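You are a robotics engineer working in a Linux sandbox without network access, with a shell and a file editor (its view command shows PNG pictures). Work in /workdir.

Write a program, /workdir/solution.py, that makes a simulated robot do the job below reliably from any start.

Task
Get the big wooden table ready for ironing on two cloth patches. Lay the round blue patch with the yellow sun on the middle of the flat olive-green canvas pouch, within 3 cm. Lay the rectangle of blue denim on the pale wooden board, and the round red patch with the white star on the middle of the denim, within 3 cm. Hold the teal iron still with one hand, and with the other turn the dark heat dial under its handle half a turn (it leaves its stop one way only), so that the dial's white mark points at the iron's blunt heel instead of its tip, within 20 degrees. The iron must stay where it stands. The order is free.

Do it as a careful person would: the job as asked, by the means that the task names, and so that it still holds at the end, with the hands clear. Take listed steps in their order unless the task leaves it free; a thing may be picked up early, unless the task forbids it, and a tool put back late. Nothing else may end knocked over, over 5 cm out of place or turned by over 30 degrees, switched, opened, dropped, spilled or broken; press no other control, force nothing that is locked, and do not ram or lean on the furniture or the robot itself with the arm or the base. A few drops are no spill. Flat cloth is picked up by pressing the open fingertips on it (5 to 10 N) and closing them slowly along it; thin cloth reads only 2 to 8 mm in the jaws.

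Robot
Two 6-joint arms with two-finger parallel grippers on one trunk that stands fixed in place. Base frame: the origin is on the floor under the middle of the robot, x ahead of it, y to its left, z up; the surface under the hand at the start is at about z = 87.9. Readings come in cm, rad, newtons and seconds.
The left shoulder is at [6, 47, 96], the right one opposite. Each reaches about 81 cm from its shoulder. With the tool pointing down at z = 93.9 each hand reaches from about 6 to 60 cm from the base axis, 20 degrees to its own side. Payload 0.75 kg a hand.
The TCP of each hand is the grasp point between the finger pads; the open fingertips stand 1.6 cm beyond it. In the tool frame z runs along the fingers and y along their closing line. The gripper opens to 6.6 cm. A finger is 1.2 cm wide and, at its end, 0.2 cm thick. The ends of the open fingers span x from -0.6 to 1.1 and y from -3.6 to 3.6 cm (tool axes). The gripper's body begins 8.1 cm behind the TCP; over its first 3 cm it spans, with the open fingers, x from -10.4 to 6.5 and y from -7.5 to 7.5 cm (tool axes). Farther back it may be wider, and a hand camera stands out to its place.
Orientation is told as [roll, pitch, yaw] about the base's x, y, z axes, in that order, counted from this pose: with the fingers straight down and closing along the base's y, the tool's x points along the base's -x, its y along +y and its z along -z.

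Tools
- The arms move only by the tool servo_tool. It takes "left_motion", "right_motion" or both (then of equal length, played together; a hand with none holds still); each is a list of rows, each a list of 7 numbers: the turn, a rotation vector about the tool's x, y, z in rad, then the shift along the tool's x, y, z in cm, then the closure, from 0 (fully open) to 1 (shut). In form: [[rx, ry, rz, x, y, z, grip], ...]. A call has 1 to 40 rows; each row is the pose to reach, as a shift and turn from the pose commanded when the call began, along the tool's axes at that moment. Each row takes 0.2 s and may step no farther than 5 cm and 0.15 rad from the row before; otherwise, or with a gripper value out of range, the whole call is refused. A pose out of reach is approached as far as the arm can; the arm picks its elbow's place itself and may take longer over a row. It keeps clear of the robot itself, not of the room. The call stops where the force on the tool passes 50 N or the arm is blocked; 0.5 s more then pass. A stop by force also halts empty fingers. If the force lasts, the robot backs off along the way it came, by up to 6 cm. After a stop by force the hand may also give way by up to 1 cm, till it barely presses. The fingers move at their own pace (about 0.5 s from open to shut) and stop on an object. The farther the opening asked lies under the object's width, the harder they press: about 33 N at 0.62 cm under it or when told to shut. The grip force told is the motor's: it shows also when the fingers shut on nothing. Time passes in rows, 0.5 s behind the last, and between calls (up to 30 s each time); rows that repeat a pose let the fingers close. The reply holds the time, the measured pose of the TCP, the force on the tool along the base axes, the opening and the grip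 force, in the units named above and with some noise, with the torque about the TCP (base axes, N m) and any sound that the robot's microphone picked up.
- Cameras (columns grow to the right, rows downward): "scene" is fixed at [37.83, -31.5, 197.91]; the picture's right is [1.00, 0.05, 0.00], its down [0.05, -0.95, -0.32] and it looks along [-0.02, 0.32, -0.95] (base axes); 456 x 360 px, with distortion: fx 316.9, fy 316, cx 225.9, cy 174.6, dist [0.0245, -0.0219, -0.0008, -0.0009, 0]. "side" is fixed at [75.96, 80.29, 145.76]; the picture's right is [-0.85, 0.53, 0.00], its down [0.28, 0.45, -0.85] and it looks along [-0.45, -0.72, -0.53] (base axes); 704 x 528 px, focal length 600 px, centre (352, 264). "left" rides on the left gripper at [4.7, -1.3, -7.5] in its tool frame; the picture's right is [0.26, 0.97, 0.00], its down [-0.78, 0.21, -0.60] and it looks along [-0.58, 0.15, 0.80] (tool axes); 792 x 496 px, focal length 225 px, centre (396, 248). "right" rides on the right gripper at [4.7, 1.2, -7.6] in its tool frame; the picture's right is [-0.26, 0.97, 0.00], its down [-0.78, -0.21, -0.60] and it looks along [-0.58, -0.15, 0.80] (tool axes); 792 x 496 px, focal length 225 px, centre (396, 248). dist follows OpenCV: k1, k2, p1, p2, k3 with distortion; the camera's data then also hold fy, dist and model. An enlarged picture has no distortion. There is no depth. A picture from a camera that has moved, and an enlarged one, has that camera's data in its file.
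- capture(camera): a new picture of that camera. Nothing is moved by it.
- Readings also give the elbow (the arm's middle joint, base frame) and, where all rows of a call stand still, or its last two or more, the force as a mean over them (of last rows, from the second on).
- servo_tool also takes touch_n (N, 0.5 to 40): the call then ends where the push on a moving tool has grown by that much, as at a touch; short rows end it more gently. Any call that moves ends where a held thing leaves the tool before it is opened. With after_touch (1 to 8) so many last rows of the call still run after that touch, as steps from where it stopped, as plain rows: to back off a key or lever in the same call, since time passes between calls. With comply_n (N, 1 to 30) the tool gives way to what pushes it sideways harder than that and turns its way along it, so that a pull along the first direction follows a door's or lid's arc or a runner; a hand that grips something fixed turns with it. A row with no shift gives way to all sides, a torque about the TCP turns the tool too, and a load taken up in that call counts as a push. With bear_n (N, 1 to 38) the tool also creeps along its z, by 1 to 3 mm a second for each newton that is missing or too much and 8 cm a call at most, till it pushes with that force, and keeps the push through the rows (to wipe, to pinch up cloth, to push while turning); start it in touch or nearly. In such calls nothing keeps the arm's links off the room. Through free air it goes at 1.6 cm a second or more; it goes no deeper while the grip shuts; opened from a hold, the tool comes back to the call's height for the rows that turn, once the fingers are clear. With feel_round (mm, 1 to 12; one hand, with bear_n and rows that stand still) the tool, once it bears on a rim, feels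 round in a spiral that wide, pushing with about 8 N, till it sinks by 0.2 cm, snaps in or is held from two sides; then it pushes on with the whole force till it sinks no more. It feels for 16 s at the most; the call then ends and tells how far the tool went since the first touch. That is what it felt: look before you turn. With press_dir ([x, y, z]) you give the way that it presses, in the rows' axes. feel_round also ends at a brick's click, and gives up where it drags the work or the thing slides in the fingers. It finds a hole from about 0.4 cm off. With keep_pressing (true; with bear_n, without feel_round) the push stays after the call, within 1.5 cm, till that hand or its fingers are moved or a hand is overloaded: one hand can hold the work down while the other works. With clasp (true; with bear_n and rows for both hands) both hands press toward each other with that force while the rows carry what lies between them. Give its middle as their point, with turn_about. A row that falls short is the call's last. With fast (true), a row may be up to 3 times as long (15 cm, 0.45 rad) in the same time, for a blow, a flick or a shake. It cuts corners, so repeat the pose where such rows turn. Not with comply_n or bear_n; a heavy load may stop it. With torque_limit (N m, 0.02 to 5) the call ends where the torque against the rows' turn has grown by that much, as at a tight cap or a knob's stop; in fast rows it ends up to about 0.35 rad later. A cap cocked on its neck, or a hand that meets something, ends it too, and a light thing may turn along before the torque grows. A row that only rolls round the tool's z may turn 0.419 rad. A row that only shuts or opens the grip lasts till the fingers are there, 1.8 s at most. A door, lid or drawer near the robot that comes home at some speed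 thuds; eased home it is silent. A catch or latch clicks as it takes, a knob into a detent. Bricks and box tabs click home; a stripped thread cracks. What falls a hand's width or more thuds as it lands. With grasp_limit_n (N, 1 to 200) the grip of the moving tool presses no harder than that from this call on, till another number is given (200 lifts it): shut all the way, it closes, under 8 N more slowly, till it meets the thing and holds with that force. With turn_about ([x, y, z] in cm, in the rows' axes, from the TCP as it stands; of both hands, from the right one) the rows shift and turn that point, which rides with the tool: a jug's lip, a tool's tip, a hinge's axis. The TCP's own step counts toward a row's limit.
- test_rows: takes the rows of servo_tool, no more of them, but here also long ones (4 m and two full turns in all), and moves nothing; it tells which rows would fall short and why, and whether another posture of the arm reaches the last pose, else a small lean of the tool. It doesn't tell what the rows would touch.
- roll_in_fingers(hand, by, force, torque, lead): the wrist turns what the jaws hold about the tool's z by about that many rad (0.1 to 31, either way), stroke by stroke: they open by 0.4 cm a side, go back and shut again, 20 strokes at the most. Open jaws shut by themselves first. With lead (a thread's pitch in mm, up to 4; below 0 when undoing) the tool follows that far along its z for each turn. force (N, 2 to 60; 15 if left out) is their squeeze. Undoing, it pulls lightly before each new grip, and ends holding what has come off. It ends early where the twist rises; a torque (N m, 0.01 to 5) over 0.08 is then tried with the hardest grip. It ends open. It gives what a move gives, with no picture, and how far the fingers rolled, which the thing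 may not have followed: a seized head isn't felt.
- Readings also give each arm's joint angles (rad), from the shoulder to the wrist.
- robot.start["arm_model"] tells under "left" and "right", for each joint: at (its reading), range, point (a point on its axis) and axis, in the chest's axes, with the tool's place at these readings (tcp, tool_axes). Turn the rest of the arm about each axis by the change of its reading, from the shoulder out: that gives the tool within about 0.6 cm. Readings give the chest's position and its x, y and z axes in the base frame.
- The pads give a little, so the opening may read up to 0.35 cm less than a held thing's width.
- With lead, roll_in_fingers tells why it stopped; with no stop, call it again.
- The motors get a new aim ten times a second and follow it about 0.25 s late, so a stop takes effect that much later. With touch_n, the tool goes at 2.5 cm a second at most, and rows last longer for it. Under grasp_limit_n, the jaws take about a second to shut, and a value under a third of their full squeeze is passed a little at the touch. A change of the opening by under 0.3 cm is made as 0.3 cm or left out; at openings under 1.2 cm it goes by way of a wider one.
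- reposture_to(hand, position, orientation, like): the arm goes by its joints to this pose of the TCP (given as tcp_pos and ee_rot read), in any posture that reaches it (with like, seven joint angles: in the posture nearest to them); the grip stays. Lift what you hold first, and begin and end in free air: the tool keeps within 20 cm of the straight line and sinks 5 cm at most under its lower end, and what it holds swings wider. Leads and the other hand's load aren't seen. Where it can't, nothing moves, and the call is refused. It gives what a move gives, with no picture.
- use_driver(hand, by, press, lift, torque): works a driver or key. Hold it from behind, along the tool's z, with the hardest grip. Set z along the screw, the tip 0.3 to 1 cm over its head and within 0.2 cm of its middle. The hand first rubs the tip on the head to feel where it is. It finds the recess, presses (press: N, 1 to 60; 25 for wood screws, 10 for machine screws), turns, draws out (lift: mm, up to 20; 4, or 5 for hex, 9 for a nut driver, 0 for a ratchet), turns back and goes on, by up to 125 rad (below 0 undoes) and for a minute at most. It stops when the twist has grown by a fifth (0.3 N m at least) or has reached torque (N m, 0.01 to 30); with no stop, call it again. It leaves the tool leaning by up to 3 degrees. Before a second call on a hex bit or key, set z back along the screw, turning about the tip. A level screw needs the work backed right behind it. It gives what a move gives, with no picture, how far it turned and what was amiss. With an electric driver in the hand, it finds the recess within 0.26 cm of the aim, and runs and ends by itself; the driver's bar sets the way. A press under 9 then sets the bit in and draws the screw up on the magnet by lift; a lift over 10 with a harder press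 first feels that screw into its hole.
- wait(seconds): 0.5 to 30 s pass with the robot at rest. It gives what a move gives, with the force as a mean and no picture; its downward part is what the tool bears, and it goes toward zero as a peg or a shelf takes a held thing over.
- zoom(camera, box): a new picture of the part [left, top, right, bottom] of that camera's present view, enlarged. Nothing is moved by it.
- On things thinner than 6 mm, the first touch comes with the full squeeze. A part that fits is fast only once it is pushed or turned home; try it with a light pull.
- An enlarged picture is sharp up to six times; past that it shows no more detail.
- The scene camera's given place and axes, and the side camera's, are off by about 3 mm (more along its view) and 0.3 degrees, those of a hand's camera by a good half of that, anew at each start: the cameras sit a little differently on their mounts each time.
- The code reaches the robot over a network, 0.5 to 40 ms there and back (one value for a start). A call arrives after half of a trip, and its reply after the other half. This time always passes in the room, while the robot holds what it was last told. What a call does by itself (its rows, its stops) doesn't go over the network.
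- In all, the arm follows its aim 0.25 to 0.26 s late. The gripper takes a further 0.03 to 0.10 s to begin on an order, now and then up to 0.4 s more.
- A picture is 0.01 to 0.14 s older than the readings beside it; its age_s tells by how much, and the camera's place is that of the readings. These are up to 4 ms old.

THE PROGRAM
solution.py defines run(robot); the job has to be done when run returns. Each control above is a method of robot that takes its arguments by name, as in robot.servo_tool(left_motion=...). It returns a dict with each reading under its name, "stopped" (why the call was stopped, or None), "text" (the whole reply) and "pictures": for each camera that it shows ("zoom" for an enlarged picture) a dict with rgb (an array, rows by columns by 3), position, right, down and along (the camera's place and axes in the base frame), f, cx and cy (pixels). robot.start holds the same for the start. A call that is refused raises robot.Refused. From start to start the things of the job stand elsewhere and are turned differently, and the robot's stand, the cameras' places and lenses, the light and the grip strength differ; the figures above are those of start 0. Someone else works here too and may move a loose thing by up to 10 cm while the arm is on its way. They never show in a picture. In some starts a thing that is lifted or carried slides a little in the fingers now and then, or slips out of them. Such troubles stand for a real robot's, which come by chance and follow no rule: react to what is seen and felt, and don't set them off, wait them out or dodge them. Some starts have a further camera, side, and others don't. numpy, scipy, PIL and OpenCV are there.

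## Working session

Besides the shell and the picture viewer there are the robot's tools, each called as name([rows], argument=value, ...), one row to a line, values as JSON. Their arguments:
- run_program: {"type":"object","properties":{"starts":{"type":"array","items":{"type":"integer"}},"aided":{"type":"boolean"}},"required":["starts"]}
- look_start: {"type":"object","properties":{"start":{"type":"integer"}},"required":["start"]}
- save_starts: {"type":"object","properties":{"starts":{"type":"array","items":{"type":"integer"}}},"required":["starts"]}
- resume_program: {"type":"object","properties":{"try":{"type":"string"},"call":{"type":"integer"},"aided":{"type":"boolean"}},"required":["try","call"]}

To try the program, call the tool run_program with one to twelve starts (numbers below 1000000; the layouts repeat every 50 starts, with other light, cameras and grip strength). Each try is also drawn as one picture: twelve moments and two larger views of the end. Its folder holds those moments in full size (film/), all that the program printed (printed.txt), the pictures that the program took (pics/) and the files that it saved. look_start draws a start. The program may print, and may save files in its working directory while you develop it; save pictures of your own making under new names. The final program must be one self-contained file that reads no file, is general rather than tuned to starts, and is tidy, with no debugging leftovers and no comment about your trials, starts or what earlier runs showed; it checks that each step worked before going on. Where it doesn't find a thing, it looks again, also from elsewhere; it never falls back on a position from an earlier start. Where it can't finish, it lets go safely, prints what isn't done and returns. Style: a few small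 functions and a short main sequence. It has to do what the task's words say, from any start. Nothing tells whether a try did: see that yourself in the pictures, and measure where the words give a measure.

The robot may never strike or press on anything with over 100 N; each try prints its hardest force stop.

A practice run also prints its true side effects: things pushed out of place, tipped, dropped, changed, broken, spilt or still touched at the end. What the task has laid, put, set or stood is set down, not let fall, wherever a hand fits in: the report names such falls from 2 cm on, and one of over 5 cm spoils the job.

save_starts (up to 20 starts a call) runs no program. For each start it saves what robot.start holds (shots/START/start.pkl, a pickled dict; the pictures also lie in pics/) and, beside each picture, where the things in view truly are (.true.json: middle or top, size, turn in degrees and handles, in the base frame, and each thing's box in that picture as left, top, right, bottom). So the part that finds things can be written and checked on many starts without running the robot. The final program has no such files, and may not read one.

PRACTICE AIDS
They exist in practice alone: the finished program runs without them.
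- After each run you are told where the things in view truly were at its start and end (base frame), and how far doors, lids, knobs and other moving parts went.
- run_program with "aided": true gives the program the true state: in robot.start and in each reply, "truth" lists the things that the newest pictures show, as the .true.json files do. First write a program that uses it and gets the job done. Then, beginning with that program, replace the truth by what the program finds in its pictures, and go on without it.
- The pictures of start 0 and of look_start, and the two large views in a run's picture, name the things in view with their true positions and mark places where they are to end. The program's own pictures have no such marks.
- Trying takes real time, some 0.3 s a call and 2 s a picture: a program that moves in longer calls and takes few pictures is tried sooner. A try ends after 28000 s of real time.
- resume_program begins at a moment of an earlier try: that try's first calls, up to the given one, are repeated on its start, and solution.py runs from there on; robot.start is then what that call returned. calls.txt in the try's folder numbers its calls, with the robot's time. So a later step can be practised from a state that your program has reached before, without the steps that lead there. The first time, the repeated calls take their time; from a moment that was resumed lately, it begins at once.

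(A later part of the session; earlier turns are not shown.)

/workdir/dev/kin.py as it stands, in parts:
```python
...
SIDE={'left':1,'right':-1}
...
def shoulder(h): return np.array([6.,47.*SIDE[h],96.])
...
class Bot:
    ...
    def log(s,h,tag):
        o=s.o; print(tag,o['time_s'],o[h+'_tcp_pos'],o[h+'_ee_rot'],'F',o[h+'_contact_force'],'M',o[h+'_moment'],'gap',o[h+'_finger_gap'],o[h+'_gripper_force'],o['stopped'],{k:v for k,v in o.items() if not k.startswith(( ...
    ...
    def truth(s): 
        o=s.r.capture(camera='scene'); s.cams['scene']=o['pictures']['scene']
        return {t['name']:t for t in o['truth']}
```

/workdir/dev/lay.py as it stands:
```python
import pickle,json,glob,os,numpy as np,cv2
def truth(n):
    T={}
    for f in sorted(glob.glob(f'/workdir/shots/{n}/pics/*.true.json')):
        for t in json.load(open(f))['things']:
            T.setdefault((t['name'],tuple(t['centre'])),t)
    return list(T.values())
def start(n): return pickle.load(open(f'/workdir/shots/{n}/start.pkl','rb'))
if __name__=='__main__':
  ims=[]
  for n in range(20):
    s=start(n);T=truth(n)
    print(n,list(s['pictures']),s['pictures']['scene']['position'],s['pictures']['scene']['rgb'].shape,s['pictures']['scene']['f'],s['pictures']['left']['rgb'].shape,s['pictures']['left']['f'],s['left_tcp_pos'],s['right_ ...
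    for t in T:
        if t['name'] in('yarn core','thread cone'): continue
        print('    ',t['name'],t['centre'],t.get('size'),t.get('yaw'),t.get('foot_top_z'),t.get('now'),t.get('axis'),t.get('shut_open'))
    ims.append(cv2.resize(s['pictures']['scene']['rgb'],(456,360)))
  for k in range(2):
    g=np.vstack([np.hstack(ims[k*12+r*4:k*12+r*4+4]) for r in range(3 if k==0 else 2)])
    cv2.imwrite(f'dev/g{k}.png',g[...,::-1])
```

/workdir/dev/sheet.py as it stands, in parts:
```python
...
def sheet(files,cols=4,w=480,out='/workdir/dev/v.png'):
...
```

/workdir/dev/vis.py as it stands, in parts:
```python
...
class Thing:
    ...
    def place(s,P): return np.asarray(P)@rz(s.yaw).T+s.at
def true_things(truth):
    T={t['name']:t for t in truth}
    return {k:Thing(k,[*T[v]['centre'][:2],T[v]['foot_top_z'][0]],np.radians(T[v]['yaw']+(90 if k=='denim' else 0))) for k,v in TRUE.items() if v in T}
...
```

```bash
cd /workdir && cat > /tmp/a.py <<'E'
import sys; sys.path.insert(0,'dev')
from kin import *; from lay import *
exec(open('dev/vis.py').read())
np.set_printoptions(precision=0,suppress=True,linewidth=200)
for n in range(30):
    tr=truth(n); T=true_things(tr); I=T['iron']; d=I.place([1.5,0,8]); s=''
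    for h in SIDE:
        v=(d-shoulder(h))[:2]; az=np.arctan2(v[1],v[0]); off=(np.degrees(az-I.yaw))%180-90
        s+=' %s D%3.0f off%4.0f h%3.0f'%(h[0],np.linalg.norm(v),off,min(np.linalg.norm((I.place([x,0,13])-shoulder(h))[:2]) for x in(-6,11)))
    cones=[np.array(t['centre'][:2])-d[:2] for t in tr if t['name']=='thread cone']; c=min(cones+[np.array([99,99])],key=np.linalg.norm)
    D=lambda k,h: np.linalg.norm((T[k].at-shoulder(h))[:2])
    print('%2d'%n,d[:2],'%4.0f'%np.degrees(I.yaw),s,'cone',c,'| %.0f %.0f %.0f %.0f'%(D('blue patch','left'),D('pouch','left'),D('red patch','right'),D('board','right')))
E
python3 /tmp/a.py
```

```text
 0 [43. 14.]  172  l D 50 off  56 h 42 r D 71 off -23 h 68 cone [21. -4.] | 37 42 48 46
 1 [50.  6.]  -15  l D 60 off  62 h 54 r D 68 off -25 h 66 cone [99 99] | 34 49 48 48
 2 [42. 17.]  177  l D 47 off  53 h 40 r D 73 off -26 h 70 cone [99 99] | 39 50 50 54
 3 [52.  2.] -145  l D 65 off  11 h 64 r D 67 off -78 h 58 cone [99 99] | 45 55 48 53
 4 [34. 10.]  172  l D 47 off  44 h 40 r D 63 off -18 h 61 cone [27.  2.] | 33 44 51 46
 5 [45. 16.]   13  l D 50 off  38 h 46 r D 74 off -45 h 69 cone [99 99] | 27 41 49 59
 6 [44. 13.] -110  l D 51 off -22 h 49 r D 71 off  77 h 62 cone [99 99] | 26 39 51 57
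 7 [46. 13.]  -15  l D 53 off  65 h 46 r D 72 off -19 h 70 cone [ 19. -65.] | 35 51 49 52
 8 [44.  9.]    8  l D 53 off  37 h 49 r D 68 off -42 h 63 cone [99 99] | 31 43 45 58
 9 [47.  8.]   75  l D 56 off -28 h 53 r D 69 off  68 h 62 cone [99 99] | 33 49 49 54
10 [41.  6.]   82  l D 54 off -42 h 49 r D 63 off  64 h 57 cone [ 22. -63.] | 37 53 45 49
11 [47.  6.]   -9  l D 58 off  55 h 52 r D 68 off -29 h 64 cone [ 21. -51.] | 33 47 50 57
12 [48. 12.]  113  l D 55 off -63 h 46 r D 72 off  32 h 68 cone [99 99] | 32 45 42 54
13 [55.  4.] -103  l D 65 off -29 h 62 r D 70 off  59 h 62 cone [99 99] | 34 49 36 48
14 [39. 10.]  -62  l D 49 off -76 h 42 r D 66 off  32 h 61 cone [23. -3.] | 31 34 42 49
15 [52.  2.]  159  l D 64 off  67 h 56 r D 68 off -22 h 65 cone [99 99] | 49 58 48 53
16 [43. -1.] -165  l D 61 off  22 h 58 r D 59 off -54 h 51 cone [99 99] | 32 54 50 57
17 [49.  4.] -107  l D 61 off -28 h 58 r D 67 off  67 h 58 cone [ 13. -59.] | 38 50 44 49
18 [39. 18.] -162  l D 44 off  31 h 40 r D 73 off -45 h 67 cone [ 26. -61.] | 28 42 49 55
19 [45.  6.]  -40  l D 57 off  83 h 49 r D 65 off   3 h 66 cone [21.  9.] | 33 43 45 52
20 [43. 13.]   14  l D 50 off  34 h 46 r D 71 off -45 h 66 cone [19. -3.] | 27 41 43 51
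21 [43. 12.] -157  l D 51 off  24 h 48 r D 70 off -55 h 62 cone [99 99] | 31 41 41 54
22 [45. 20.]    1  l D 47 off  54 h 41 r D 77 off -31 h 73 cone [99 99] | 29 45 47 55
23 [41. 11.]   79  l D 51 off -35 h 46 r D 68 off  70 h 61 cone [99 99] | 35 41 43 51
24 [59.  6.]   90  l D 67 off -38 h 61 r D 75 off  45 h 70 cone [99 99] | 38 53 50 59
25 [46.  6.]   20  l D 57 off  24 h 55 r D 66 off -57 h 60 cone [99 99] | 34 42 41 52
26 [38. 10.]  147  l D 49 off  74 h 40 r D 65 off   4 h 65 cone [24. -0.] | 26 42 47 49
27 [45.  5.]   33  l D 57 off   9 h 56 r D 65 off -70 h 58 cone [99 99] | 30 40 51 49
28 [46. 13.]    0  l D 53 off  49 h 47 r D 72 off -34 h 68 cone [ 16. -68.] | 41 52 44 46
29 [48. 13.]   19  l D 54 off  32 h 50 r D 73 off -54 h 68 cone [99 99] | 30 49 60 57
```

```bash
mkdir -p /workdir/src && cd /workdir/src && cat > a_geometry.py <<'E'
"""Lay out two patches and a piece of denim for ironing, and turn the iron's heat dial.

Lengths are in cm, angles in rad, and poses are 4 x 4 matrices in the base frame.
"""
import copy
import itertools

import cv2
import numpy as np
from numpy.linalg import inv, norm
from scipy.spatial import ConvexHull
from scipy.spatial.transform import Rotation


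class Setback(Exception):
    """A step did not go as it should and has to be started again."""


# ---------------------------------------------------------------- geometry

UP = np.array([0.0, 0.0, 1.0])


def about_y(angle):
    c, s = np.cos(angle), np.sin(angle)
    return np.array([[c, 0, s], [0, 1, 0], [-s, 0, c]])


def about_z(angle):
    c, s = np.cos(angle), np.sin(angle)
    return np.array([[c, -s, 0], [s, c, 0], [0, 0, 1]])


def toward(heading):
    return about_z(heading)[:, 0]


def heading_of(vector):
    return np.arctan2(vector[1], vector[0])


def wrapped(angle, period=2 * np.pi):
    return (angle + period / 2) % period - period / 2


def frame(axes, at, point=(0, 0, 0)):
    """The pose with these axes that has its own `point` at `at`."""
    pose = np.eye(4)
    pose[:3, :3], pose[:3, 3] = axes, at - axes @ point
    return pose


def shifted(pose, by):
    return frame(pose[:3, :3], pose[:3, 3] + by)


def placed(pose, points):
    return np.asarray(points) @ pose[:3, :3].T + pose[:3, 3]


def turn_of(pose):
    return Rotation.from_matrix(pose[:3, :3]).as_rotvec()


def between(start, end, share):
    turn = Rotation.from_rotvec(share * turn_of(inv(start) @ end)).as_matrix()
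    return frame(start[:3, :3] @ turn, start[:3, 3] + share * (end - start)[:3, 3])


def eased(count):
    """Shares of a way that begins and ends slowly."""
    return (1 - np.cos(np.pi * np.arange(1, count + 1) / count)) / 2


# ---------------------------------------------------------------- the things

def ring(radius, z, x=0.0, y=0.0):
    return np.array([radius * toward(a) + (x, y, z) for a in np.arange(24) * np.pi / 12])


def ball(radius, z=0.0, x=0.0):
    return np.vstack([ring(radius * np.cos(a), z + radius * np.sin(a), x) for a in np.linspace(-1.5, 1.5, 9)])


def slab(length, width, *heights):
    return np.array(list(itertools.product((-length / 2, length / 2), (-width / 2, width / 2), heights)))


DIAL_X, DIAL_FOOT, DIAL_TOP, DIAL_RADIUS = 1.5, 7.35, 8.3, 2.0
HANDLE = np.array([(1.9, 6.4, -7.0), (1.75, 10.7, -5.85), (1.42, 12.7, -4.2),
                   (1.3, 13.3, 8.35), (1.67, 10.9, 11.5), (1.9, 7.45, 11.95)])  # radius, z, x


def iron_parts():
    """The iron's convex parts with their colours; its x runs from the tip to the heel."""
    half = np.array([(-14, 0.2, 0.8), (-10, 2, 0.8), (-6, 3.3, 0.8), (-2, 4.3, 0.8), (2, 5.05, 0.8),
                     (7, 5.6, 0.8), (13.8, 5.8, 1), (-12, 0.15, 4.3), (-8, 2.1, 4), (-2, 3.8, 4.6),
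                     (5, 4.4, 4.7), (14, 5, 4.9), (-8.5, 0.95, 6.3), (-3, 1.9, 7), (3, 2.55, 7.3),
                     (13.1, 3.2, 7.35)])
    knots = [ring(*HANDLE[0]), *(ball(*knot) for knot in HANDLE[1:-1]), ring(*HANDLE[-1])]
    parts = [("teal", [half, half * (1, -1, 1)]),
             ("dark", [ring(2.04, 7.4, DIAL_X), ring(1.9, 8.2, DIAL_X)])]
    parts += [("white", pair) for pair in zip(knots, knots[1:])]
    parts += [("dark", [ring(0.55, 13.7, -4, y), ring(0.55, 14.5, -4, y)]) for y in (-0.83, 0.83)]
    return [(colour, np.vstack(points)) for colour, points in parts]


DISC = np.vstack([ring(3.4, 0.03), ring(3.5, 0.15), ring(3.4, 0.3)])
DENIM_LENGTH = 11.0
SHAPES = {
    "iron": iron_parts(),
    "pouch": [("olive", np.vstack([ball(0.8) + corner for corner in slab(15.4, 10.4, 0.8, 1.2)]))],
    "board": [("pale", slab(24, 14, 1.95, 2))],
    "denim": [("blue", slab(DENIM_LENGTH, 8.5, 0, 0.3))],
    "blue patch": [("blue", DISC)],
    "red patch": [("red", DISC)],
}
HULLS = {name: [ConvexHull(points).equations for _, points in parts] for name, parts in SHAPES.items()}

# Mixes of log red, green and blue in which each colour stands out from what lies round it.
TINTS = {"blue": (-1, 0, 1), "red": (1, -1, 0), "olive": (-1.6, 1.6, -0.6), "pale": (-1.6, 3, -1.1),
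         "teal": (-1.6, 1.6, 0), "white": (0.7, -0.3, 0.9), "dark": (-1, 0.4, 0), "wood": (1.6, 0, -0.9)}


def outside(planes, points):
    """How far the points lie outside a convex hull, given by its planes."""
    return (points @ planes[:, :-1].T + planes[:, -1]).max(-1)


class Thing:
    """Something of known shape, with the middle of its foot `at` and its length along `yaw`."""

    def __init__(self, name, at, yaw):
        self.name, self.at, self.yaw = name, np.array(at, float), yaw
        self.match = self.seen = 0.0

    @property
    def pose(self):
        return frame(about_z(self.yaw), self.at)

    @property
    def top(self):
        return self.at + UP * SHAPES[self.name][0][1][:, 2].max()

    def beyond_rim(self, points):
        """How far the points lie outside it, seen from above."""
        footprint = ConvexHull(SHAPES[self.name][0][1][:, :2]).equations
        return outside(footprint, placed(inv(self.pose), points)[..., :2])

    def distance(self, points):
        return np.min([outside(hull, placed(inv(self.pose), points)) for hull in HULLS[self.name]], axis=0)

    def outline(self, view):
        """Points on its outline in a view, with their outward normals in the picture and their tints."""
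        parts = [(colour, placed(self.pose, corners)) for colour, corners in SHAPES[self.name]]
        hulls = [ConvexHull(view.project(corners), qhull_options="QJ") for _, corners in parts]
        found = []
        for i, ((colour, corners), hull) in enumerate(zip(parts, hulls)):
            loop = np.r_[hull.vertices, hull.vertices[0]]
            sides = np.diff(hull.points[loop], axis=0)
            lengths = np.clip(norm(sides, axis=1), 1e-9, 600)
            marks = np.arange(0, lengths.sum(), 4)
            k, share = np.divmod(np.interp(marks, np.r_[0, lengths.cumsum()], np.arange(len(loop))), 1)
            k = np.minimum(k.astype(int), len(sides) - 1)
            first, second = corners[loop[k]], corners[loop[k + 1]]
            points = first + share[:, None] * (second - first)
            normals = sides[k, ::-1] * (1, -1) / (norm(sides[k], axis=1, keepdims=True) + 1e-9)
            keep = np.minimum(view.depth(first), view.depth(second)) > 1
            for j, (other_colour, _) in enumerate(parts):
                if j > i or (j < i and other_colour == colour):
                    keep &= outside(hulls[j].equations, view.project(points) + normals) > 0
            found.append((points[keep], normals[keep], np.tile(TINTS[colour], (keep.sum(), 1))))
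        return [np.vstack(column) for column in zip(*found)]


class Table(Thing):
    """The table top: `at` lies on its near edge and `yaw` points across it."""

    def beyond_rim(self, points):
        return (self.at - points) @ toward(self.yaw)

    def distance(self, points):
        return np.maximum(points[..., 2] - self.at[2], self.beyond_rim(points))

    def outline(self, view):
        points = placed(self.pose, [(0, y, 0) for y in np.arange(-55, 55, 0.7)])
        points = points[view.depth(points) > 3]
        along, inward = (view.project(points + toward(self.yaw + a) / 10) - view.project(points)
                         for a in (np.pi / 2, 0))
        normals = along[:, ::-1] * (1, -1) / norm(along, axis=1, keepdims=True)
        normals *= -np.sign((normals * inward).sum(1, keepdims=True))
        return points, normals, np.tile(TINTS["wood"], (len(points), 1))


E
cat > b_vision.py <<'E'
# ---------------------------------------------------------------- seeing

CELL = 0.35
GRID = np.dstack(np.meshgrid(np.arange(10, 82, CELL), np.arange(-70, 76, CELL), indexing="ij"))
CONTRASTS = {"iron": 0.4, "pouch": 0.3, "board": 0.15, "denim": 0.4, "blue patch": 0.3, "red patch": 0.2}


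class View:
    """A picture with the pose of its camera."""

    def __init__(self, picture):
        axes = np.array([picture["right"], picture["down"], picture["along"]]).T
        self.pose = frame(axes, np.array(picture["position"]))
        self.focal = np.array([picture["f"], picture.get("fy", picture["f"])])
        self.centre = np.array([picture["cx"], picture["cy"]]) - 0.5
        rgb = picture["rgb"]
        self.size = np.array(rgb.shape[1::-1])
        if "dist" in picture:
            lens = np.r_[np.c_[np.diag(self.focal), self.centre], [[0, 0, 1]]]
            rgb = cv2.undistort(rgb, lens, np.array(picture["dist"], float))
        rgb = cv2.GaussianBlur(np.float32(rgb), (0, 0), 0.7)
        self.log = np.log(rgb + 25)
        top = rgb.max(2)
        self.black = np.float32((top < 85) & (top - rgb.min(2) < 10 + 0.2 * top))

    def depth(self, points):
        return (points - self.pose[:3, 3]) @ self.pose[:3, 2]

    def project(self, points):
        local = placed(inv(self.pose), points)
        return local[..., :2] / np.maximum(local[..., 2:], 0.5) * self.focal + self.centre

    def colour(self, pixels):
        return cv2.remap(self.log, np.float32(pixels), None, cv2.INTER_LINEAR, borderMode=cv2.BORDER_REPLICATE)

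    def shows(self, pixels):
        """Whether the pixels lie in the picture and off the black robot."""
        return cv2.remap(self.black, np.float32(pixels), None, cv2.INTER_LINEAR, borderValue=1) < 0.3

    def box_round(self, points):
        """The part of the picture that holds the points, or None where they lie outside it."""
        pixels = self.project(points)
        low, high = np.clip([pixels.min(0), pixels.max(0)], 0, self.size).astype(int)
        return [*low.tolist(), *high.tolist()] if min(high - low) >= 16 else None


def edges(view, thing, reach):
    """Points of the outline that have an edge within `reach` pixels, with normal, offset and weight."""
    points, normals, tints = thing.outline(view)
    thing.match = thing.seen = 0.0
    if not len(points):
        return points, normals, np.zeros(0), np.zeros(0)
    steps, spacing = np.linspace(-1.4 * reach, 1.4 * reach, 29, retstep=True)
    pixels = view.project(points)[:, None] + steps[:, None] * normals[:, None]
    along = normals[:, None, ::-1] * (1, -1)
    shade = np.mean([(view.colour(pixels + k * along) * tints[:, None]).sum(2) for k in (-1.3, 0, 1.3)], axis=0)
    window = np.ones((1, 9), np.uint8)
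    if isinstance(thing, Table):  # the robot's own stand may lie right behind the table's edge
        window[:, 2:] = 0
    seen = cv2.erode(np.uint8(view.shows(pixels)), window)
    drop = cv2.filter2D(shade, -1, np.array([[1, 2, 3, 3, 0, -3, -3, -2, -1]]) / 9)
    k = (drop * seen)[:, 4:-4].argmax(1) + 4
    before, peak, after = (drop[np.arange(len(k)), k + d] for d in (-1, 0, 1))
    offsets = steps[k] + spacing * np.clip((before - after) / (2 * (before - 2 * peak + after) - 1e-9), -1, 1)
    seen = seen[:, 14] > 0
    good = seen & (peak >= np.maximum(before, after)) & (peak > 0.03)
    thing.seen = seen.mean()
    thing.match = (good & (abs(offsets) < reach / 2)).sum() / max(seen.sum(), 1)
    return points[good], normals[good], offsets[good], np.minimum(peak[good] / 0.12, 1)


def fit(view, things, reaches, plays, camera_play=(1e-6, 1e-6)):
    """Move the things and the camera, each within its play, till the outlines lie on the picture's edges."""
    play = np.r_[np.repeat(camera_play, 3), np.outer(plays, (1, 1, 0.1)).ravel()]
    total = np.zeros(len(play))
    for reach in reaches:
        axes, eye = view.pose[:3, :3], view.pose[:3, 3]
        equations = []
        for i, thing in enumerate(things):
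            points, normals, offsets, weights = edges(view, thing, reach)
            local = (points - eye) @ axes
            gain = normals * view.focal / local[:, 2:]
            gain = np.c_[gain, -(gain * local[:, :2]).sum(1) / local[:, 2]] @ axes.T
            rows = np.zeros((len(points), len(play)))
            rows[:, :6] = -np.c_[gain, np.cross(points - eye, gain)]
            rows[:, 6 + 3 * i:9 + 3 * i] = np.c_[gain[:, :2], np.cross(points - thing.at, gain)[:, 2]]
            equations.append((rows, offsets, weights))
        rows, offsets, weights = (np.concatenate(column) for column in zip(*equations))
        step = np.zeros(len(play))
        for scale in reach * np.array([2, 1, 0.5, 0.3, 0.3]):
            trust = weights / (1 + ((offsets - rows @ step) / scale) ** 2) ** 2 / (reach / 2) ** 2
            step = np.linalg.solve(rows.T * trust @ rows + np.diag(play ** -2),
                                   rows.T * trust @ offsets - total / play ** 2)
        total += step
        view.pose = frame(Rotation.from_rotvec(step[3:6]).as_matrix() @ axes, eye + step[:3])
        for thing, (x, y, yaw) in zip(things, step[6:].reshape(-1, 3)):
            thing.at, thing.yaw = thing.at + (x, y, 0), thing.yaw + yaw


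def from_above(view, colour, height):
    """The picture's tint on GRID at a height, and where it is seen."""
    pixels = view.project(np.dstack([GRID, np.full(GRID.shape[:2], height)]))
    return view.colour(pixels) @ np.float32(TINTS[colour]), np.float32(view.shows(pixels))


def stencils(name, yaw):
    """The cells just inside a thing's rim, and the cells that have another colour."""
    half = int((norm(SHAPES[name][0][1][:, :2], axis=1).max() + 2) / CELL)
    axis = np.arange(-half, half + 1) * CELL
    beyond = Thing(name, (0, 0, 0), yaw).beyond_rim(np.dstack(np.meshgrid(axis, axis, 0, indexing="ij")))
    inner, outer = beyond < 0, (beyond >= 0) & (beyond < 1.6)
    if name != "iron":
        inner &= beyond > -2.2
    if name.endswith("patch"):
        outer |= beyond < -2.6
    return np.float32(inner / inner.sum()), np.float32(outer / outer.sum())


def candidates(view, name, table_height, count=3):
    """The likeliest places of a thing in a view, each with a score."""
    colour, corners = SHAPES[name][0]
    shade, seen = from_above(view, colour, table_height + corners[:, 2].mean())

    def statistics(stencil):
        share, first, second = (cv2.filter2D(seen * shade ** k, -1, stencil, borderType=0) for k in range(3))
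        share = np.maximum(share, 1e-3)
        return share, first / share, np.maximum(second / share - (first / share) ** 2, 0)

    def score(yaw):
        (seen_in, mean_in, spread_in), (seen_out, mean_out, spread_out) = map(statistics, stencils(name, yaw))
        step = mean_in - mean_out
        clearness = step / np.sqrt(step ** 2 + 2 * (spread_in + spread_out) + CONTRASTS[name] ** 2 / 4)
        return clearness * np.clip(np.minimum(seen_out + 0.2, seen_in) / 0.7, 0, 1)

    yaws = np.radians(np.arange(0, 360 if name == "iron" else 1 if name.endswith("patch") else 180, 7.5))
    scores, found = np.array([score(yaw) for yaw in yaws]), []
    for _ in range(count):
        k, i, j = np.unravel_index(scores.argmax(), scores.shape)
        found.append((scores[k, i, j], Thing(name, (*GRID[i, j], table_height), yaws[k])))
        scores[:, norm(GRID - GRID[i, j], axis=2) < 6] = -1
    return found


def find_table(view, height):
    """The long straight line ahead of the robot at which the wood begins."""
    shade, _ = from_above(view, "wood", height)
    rise = np.clip(cv2.filter2D(shade, -1, np.array([[-1, -1, -1, 0, 1, 1, 1]]).T / 3), -0.3, 0.6)
    columns = np.flatnonzero(abs(GRID[0, :, 1]) < 55)

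    def strength(line):
        row, yaw = line
        rows = np.round(row - np.tan(yaw) * GRID[0, columns, 1] / CELL).astype(int)
        return rise[np.clip(rows, 0, len(rise) - 1), columns].mean()

    row, yaw = max(itertools.product(range(len(rise) // 2), np.arange(-0.3, 0.3, 0.005)), key=strength)
    table = Table("table", (GRID[row, 0, 0], 0, height), yaw)
    fit(view, [table], (4, 3, 3), [1])
    return table


E
cd /workdir && cat > dev/lib.py <<'E'
import sys,glob,pickle,json,time,os; sys.path.insert(0,'/workdir/dev')
from lay import truth,start; from sheet import sheet
for f in sorted(glob.glob('/workdir/src/[a-z]_*.py')): exec(compile(open(f).read(),f,'exec'))
exec(open('/workdir/dev/aid.py').read())
E
cat > dev/aid.py <<'E'
np.set_printoptions(precision=2,suppress=True,linewidth=200)
TRUE={'blue patch':'iron-on patch','red patch':'sew-on patch','denim':'stiffened denim cuff','board':'sanded sign board','pouch':'stiff canvas pouch','iron':'iron'}
def true_things(truth):
    T={t['name']:t for t in truth}
    return {k:Thing(k,[*T[v]['centre'][:2],T[v]['foot_top_z'][0]],np.radians(T[v]['yaw']+(90 if k=='denim' else 0))) for k,v in TRUE.items() if v in T}
def draw(view,things,z=1):
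    im=cv2.resize(np.clip(np.exp(view.log)-25,0,255).astype(np.uint8)[...,::-1],None,fx=z,fy=z)
    for t in things:
        for u in view.project(t.outline(view)[0]):
            if abs(u).max()<5000: cv2.circle(im,tuple(int(round((v+.5)*z-.5)) for v in u),1,(255,0,255),-1)
    return im
def load(f):
    import json
    p=json.load(open(f[:-4]+'.json')); p['rgb']=cv2.imread(f)[...,::-1]; return p
E
cat > dev/t4.py <<'E'
from lib import *
ims=[];t0=time.time()
for n in range(30):
    v=View(start(n)['pictures']['scene']); T=true_things(truth(n)); t=find_table(v,88)
    print(n,t.at[0].round(1),np.degrees(t.yaw).round(1),round(t.match,2),round(t.seen,2),v.pose[:3,3].round(0),[int(round(-t.beyond_rim(T[k].at))) for k in SHAPES])
    ims.append(draw(v,[t]))
print(time.time()-t0); sheet(ims,6,320)
E
python3 dev/t4.py
```

```text
0 27.0 -5.6 0.9 0.92 [ 38. -31. 198.] [16, 17, 21, 4, 8, 7]
1 26.7 -3.6 0.97 0.98 [ 58. -32. 198.] [21, 26, 26, 9, 9, 9]
2 31.4 0.0 0.88 0.9 [ 47. -33. 196.] [12, 24, 23, 10, 10, 5]
3 39.0 -5.9 0.99 0.92 [ 34.  23. 201.] [14, 17, 21, 7, 4, 8]
4 24.5 1.1 0.81 0.66 [ 33. -30. 196.] [11, 22, 21, 5, 8, 10]
5 21.5 0.0 0.94 0.57 [ 64. -17. 198.] [22, 24, 36, 21, 11, 18]
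6 31.5 4.2 0.98 0.78 [ 14.  20. 208.] [14, 17, 21, 6, 4, 6]
7 31.5 -4.6 0.86 1.0 [ 61. -37. 230.] [12, 21, 21, 5, 4, 7]
8 33.0 4.5 0.85 0.94 [ 48. -37. 232.] [10, 19, 21, 5, 7, 6]
9 26.3 0.3 1.0 0.82 [ 22.  16. 197.] [20, 27, 29, 13, 11, 6]
10 32.5 -6.4 1.0 0.76 [  6.  11. 197.] [8, 21, 21, 5, 4, 7]
11 32.2 -1.2 0.9 0.77 [ 34. -26. 203.] [13, 20, 21, 5, 6, 4]
12 31.9 2.6 1.0 0.77 [ 33. -37. 194.] [17, 19, 21, 5, 6, 7]
13 25.9 -4.5 0.93 0.61 [ 24.  17. 206.] [29, 26, 25, 14, 9, 9]
14 23.3 -2.7 0.64 0.92 [ -3.   4. 202.] [14, 14, 22, 5, 10, 6]
15 32.3 -1.4 0.93 1.0 [ 48. -31. 201.] [21, 29, 26, 10, 15, 10]
16 33.2 0.4 0.8 0.99 [ 41.  24. 204.] [11, 26, 25, 5, 3, 11]
17 29.7 -5.3 0.95 0.97 [ 22.   3. 204.] [19, 22, 22, 6, 10, 5]
18 28.4 -1.0 0.81 0.89 [ 35. -26. 204.] [12, 17, 22, 6, 4, 6]
19 30.2 -0.6 0.99 0.93 [ -3.  -1. 234.] [14, 17, 21, 7, 8, 4]
20 26.1 2.5 0.99 0.96 [ 45.  -5. 202.] [16, 22, 22, 7, 9, 9]
21 30.7 5.0 0.96 0.94 [ 48. -24. 199.] [15, 19, 21, 5, 5, 4]
22 30.9 2.5 0.86 0.98 [ 52. -17. 200.] [13, 21, 21, 5, 4, 5]
23 26.6 1.2 0.99 0.86 [ -8.   7. 231.] [15, 21, 26, 12, 12, 9]
24 31.2 2.3 0.98 0.8 [ 24. -18. 199.] [28, 27, 29, 8, 7, 13]
25 28.3 -1.0 0.97 0.85 [ 15.  32. 233.] [16, 19, 26, 11, 7, 5]
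26 26.2 -2.8 0.93 0.78 [ 40. -33. 197.] [13, 19, 20, 5, 4, 8]
27 29.8 6.8 0.93 0.94 [ 35. -32. 207.] [14, 20, 20, 5, 4, 17]
28 30.4 -5.7 0.92 0.89 [ 41. -17. 200.] [13, 22, 20, 5, 10, 5]
29 27.2 3.3 1.0 1.0 [ 55. -22. 197.] [20, 28, 30, 8, 10, 22]
6.884746313095093
```

View /workdir/dev/v.png

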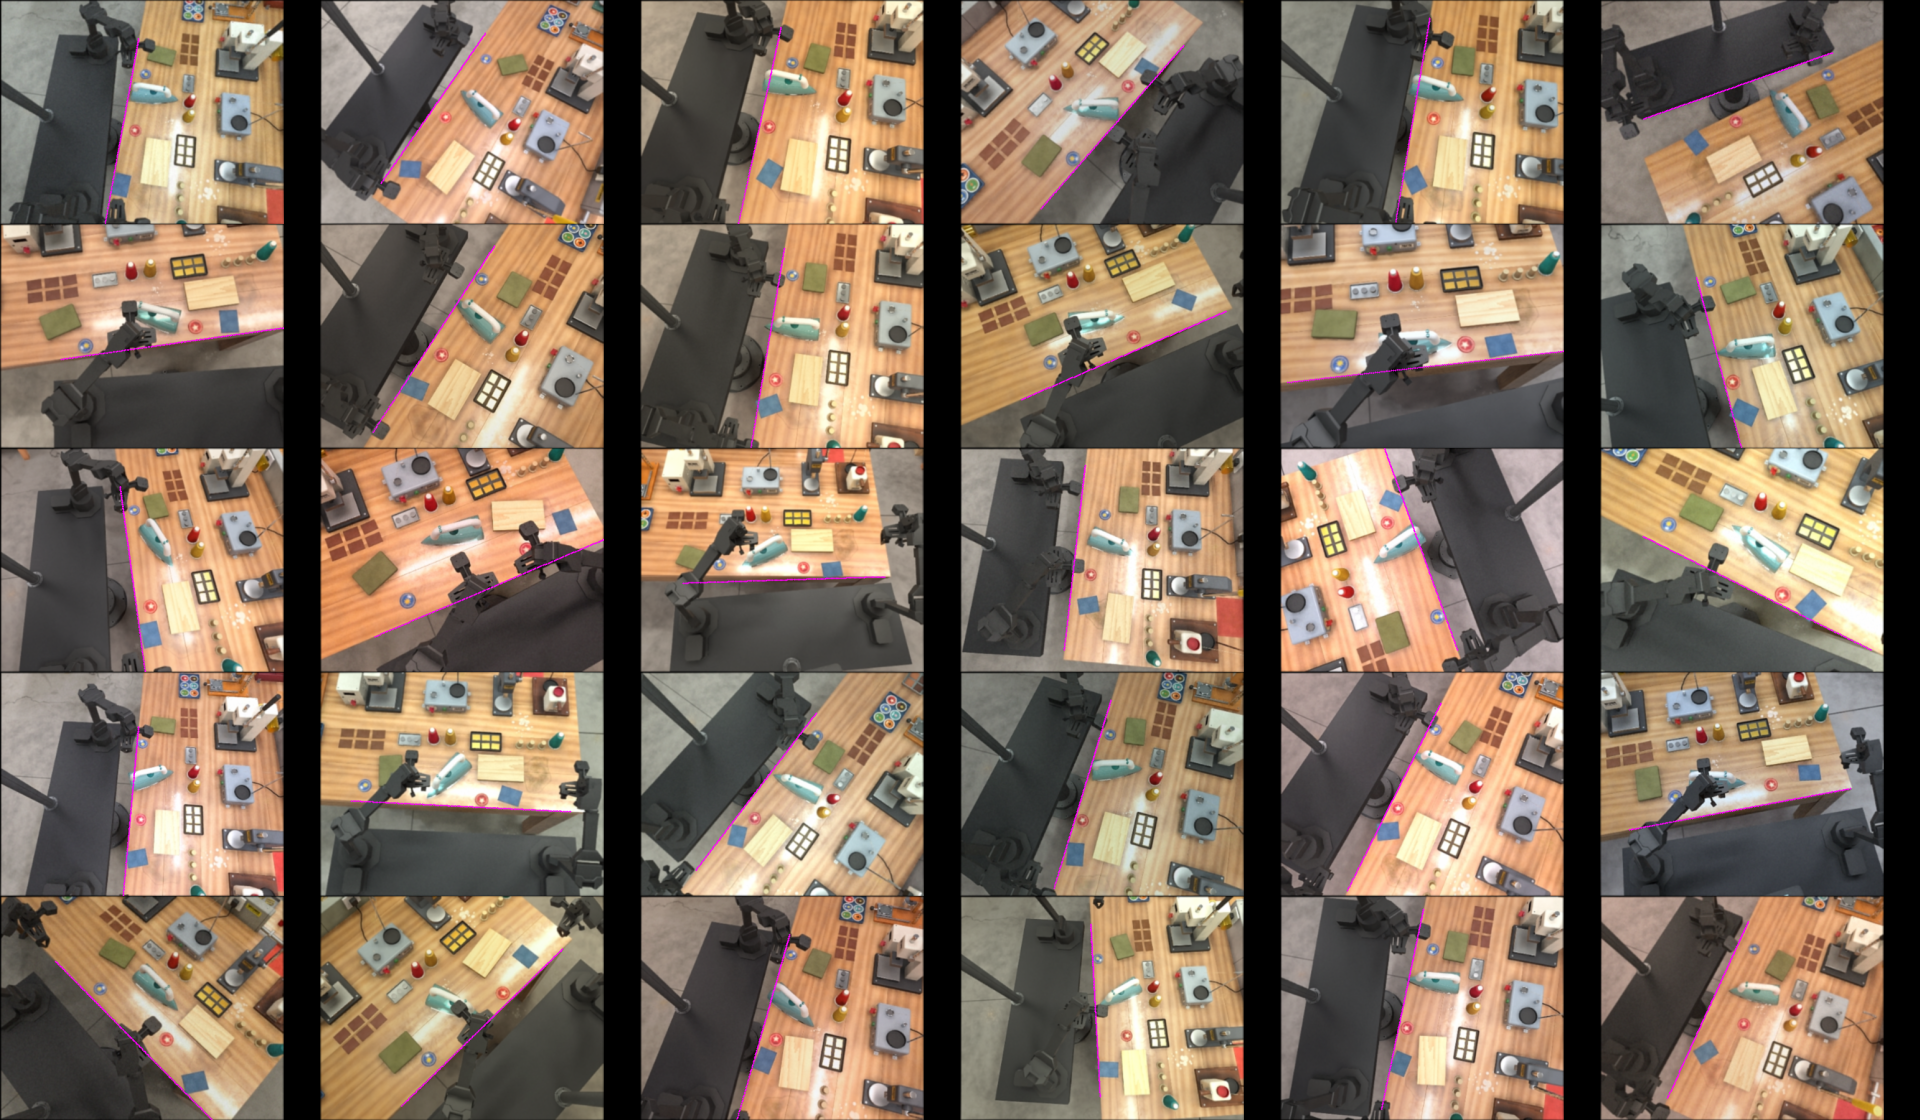

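```bash
cd /workdir && python3 - <<'E'
def sub(f,a,b,c=1):
    s=open(f).read(); assert a in s,a; open(f,'w').write(s.replace(a,b) if c==0 else s.replace(a,b,c))
sub('src/a_geometry.py','''# Mixes of log red, green and blue in which each colour stands out from what lies round it.
TINTS = {"blue": (-1, 0, 1), "red": (1, -1, 0), "olive": (-1.6, 1.6, -0.6), "pale": (-1.6, 3, -1.1),
         "teal": (-1.6, 1.6, 0), "white": (0.7, -0.3, 0.9), "dark": (-1, 0.4, 0), "wood": (1.6, 0, -0.9)}''',
'''# Mixes of a view's channels in which each colour stands out from what lies round it.
TINTS = {"blue": (-1, 0, 1, 0), "red": (1, -1, 0, 0), "olive": (-1.6, 1.6, -0.6, 0), "pale": (-1.6, 3, -1.1, 0),
         "teal": (-1.6, 1.6, 0, 0), "white": (0.7, -0.3, 0.9, 0), "dark": (-1, 0.4, 0, 0), "wood": (0, 0, 0, 1)}''')
sub('src/b_vision.py','self.log = np.log(rgb + 25)','self.channels = np.dstack([np.log(rgb + 25), rgb @ np.float32([1.25, 0, -1]) / 200])')
sub('src/b_vision.py','cv2.remap(self.log,','cv2.remap(self.channels,')
sub('src/b_vision.py','"""A picture with the pose of its camera."""','"""A picture, as log red, log green, log blue and warmth, with the pose of its camera."""')
sub('dev/aid.py','view.log','view.channels[...,:3]')
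E
cat > dev/ed.py <<'E'
def sub(f,a,b,c=1):
    f='/workdir/'+f; s=open(f).read(); assert a in s,a
    assert c==0 or s.count(a)==1,('many',a)
    open(f,'w').write(s.replace(a,b))
E
python3 dev/t4.py | cut -c1-24 | paste - - - -
```

```text
0 27.2 -5.6 0.91 0.9 [ 3	1 26.7 -3.6 1.0 0.98 [ 5	2 31.4 0.0 0.87 0.9 [ 47	3 39.1 -5.9 0.99 0.92 [ 
4 24.7 1.1 0.78 0.68 [ 3	5 34.2 6.8 0.89 0.99 [ 6	6 31.6 4.2 0.98 0.78 [ 1	7 31.6 -4.5 0.86 1.0 [ 6
8 33.1 4.5 0.83 0.94 [ 4	9 26.5 0.3 1.0 0.83 [ 22	10 32.5 -6.4 1.0 0.76 [ 	11 32.2 -1.2 0.89 0.77 [
12 32.1 2.6 0.98 0.78 [ 	13 26.0 -4.5 0.91 0.61 [	14 25.4 -4.9 0.84 0.91 [	15 32.4 -1.4 0.94 1.0 [ 
16 33.3 0.4 0.78 0.99 [ 	17 29.8 -5.3 0.95 0.97 [	18 28.5 -0.9 0.8 0.89 [ 	19 30.3 -0.7 0.85 0.93 [
20 26.2 2.4 1.0 0.96 [ 4	21 30.8 5.0 0.95 0.94 [ 	22 31.0 2.5 0.86 0.98 [ 	23 26.7 1.2 0.99 0.86 [ 
24 31.4 2.3 0.97 0.81 [ 	25 28.4 -1.1 0.97 0.85 [	26 26.3 -2.8 0.89 0.8 [ 	27 29.9 6.8 0.91 0.94 [ 
28 30.4 -5.6 0.91 0.89 [	29 27.3 3.3 1.0 1.0 [ 55	6.698404550552368	
```

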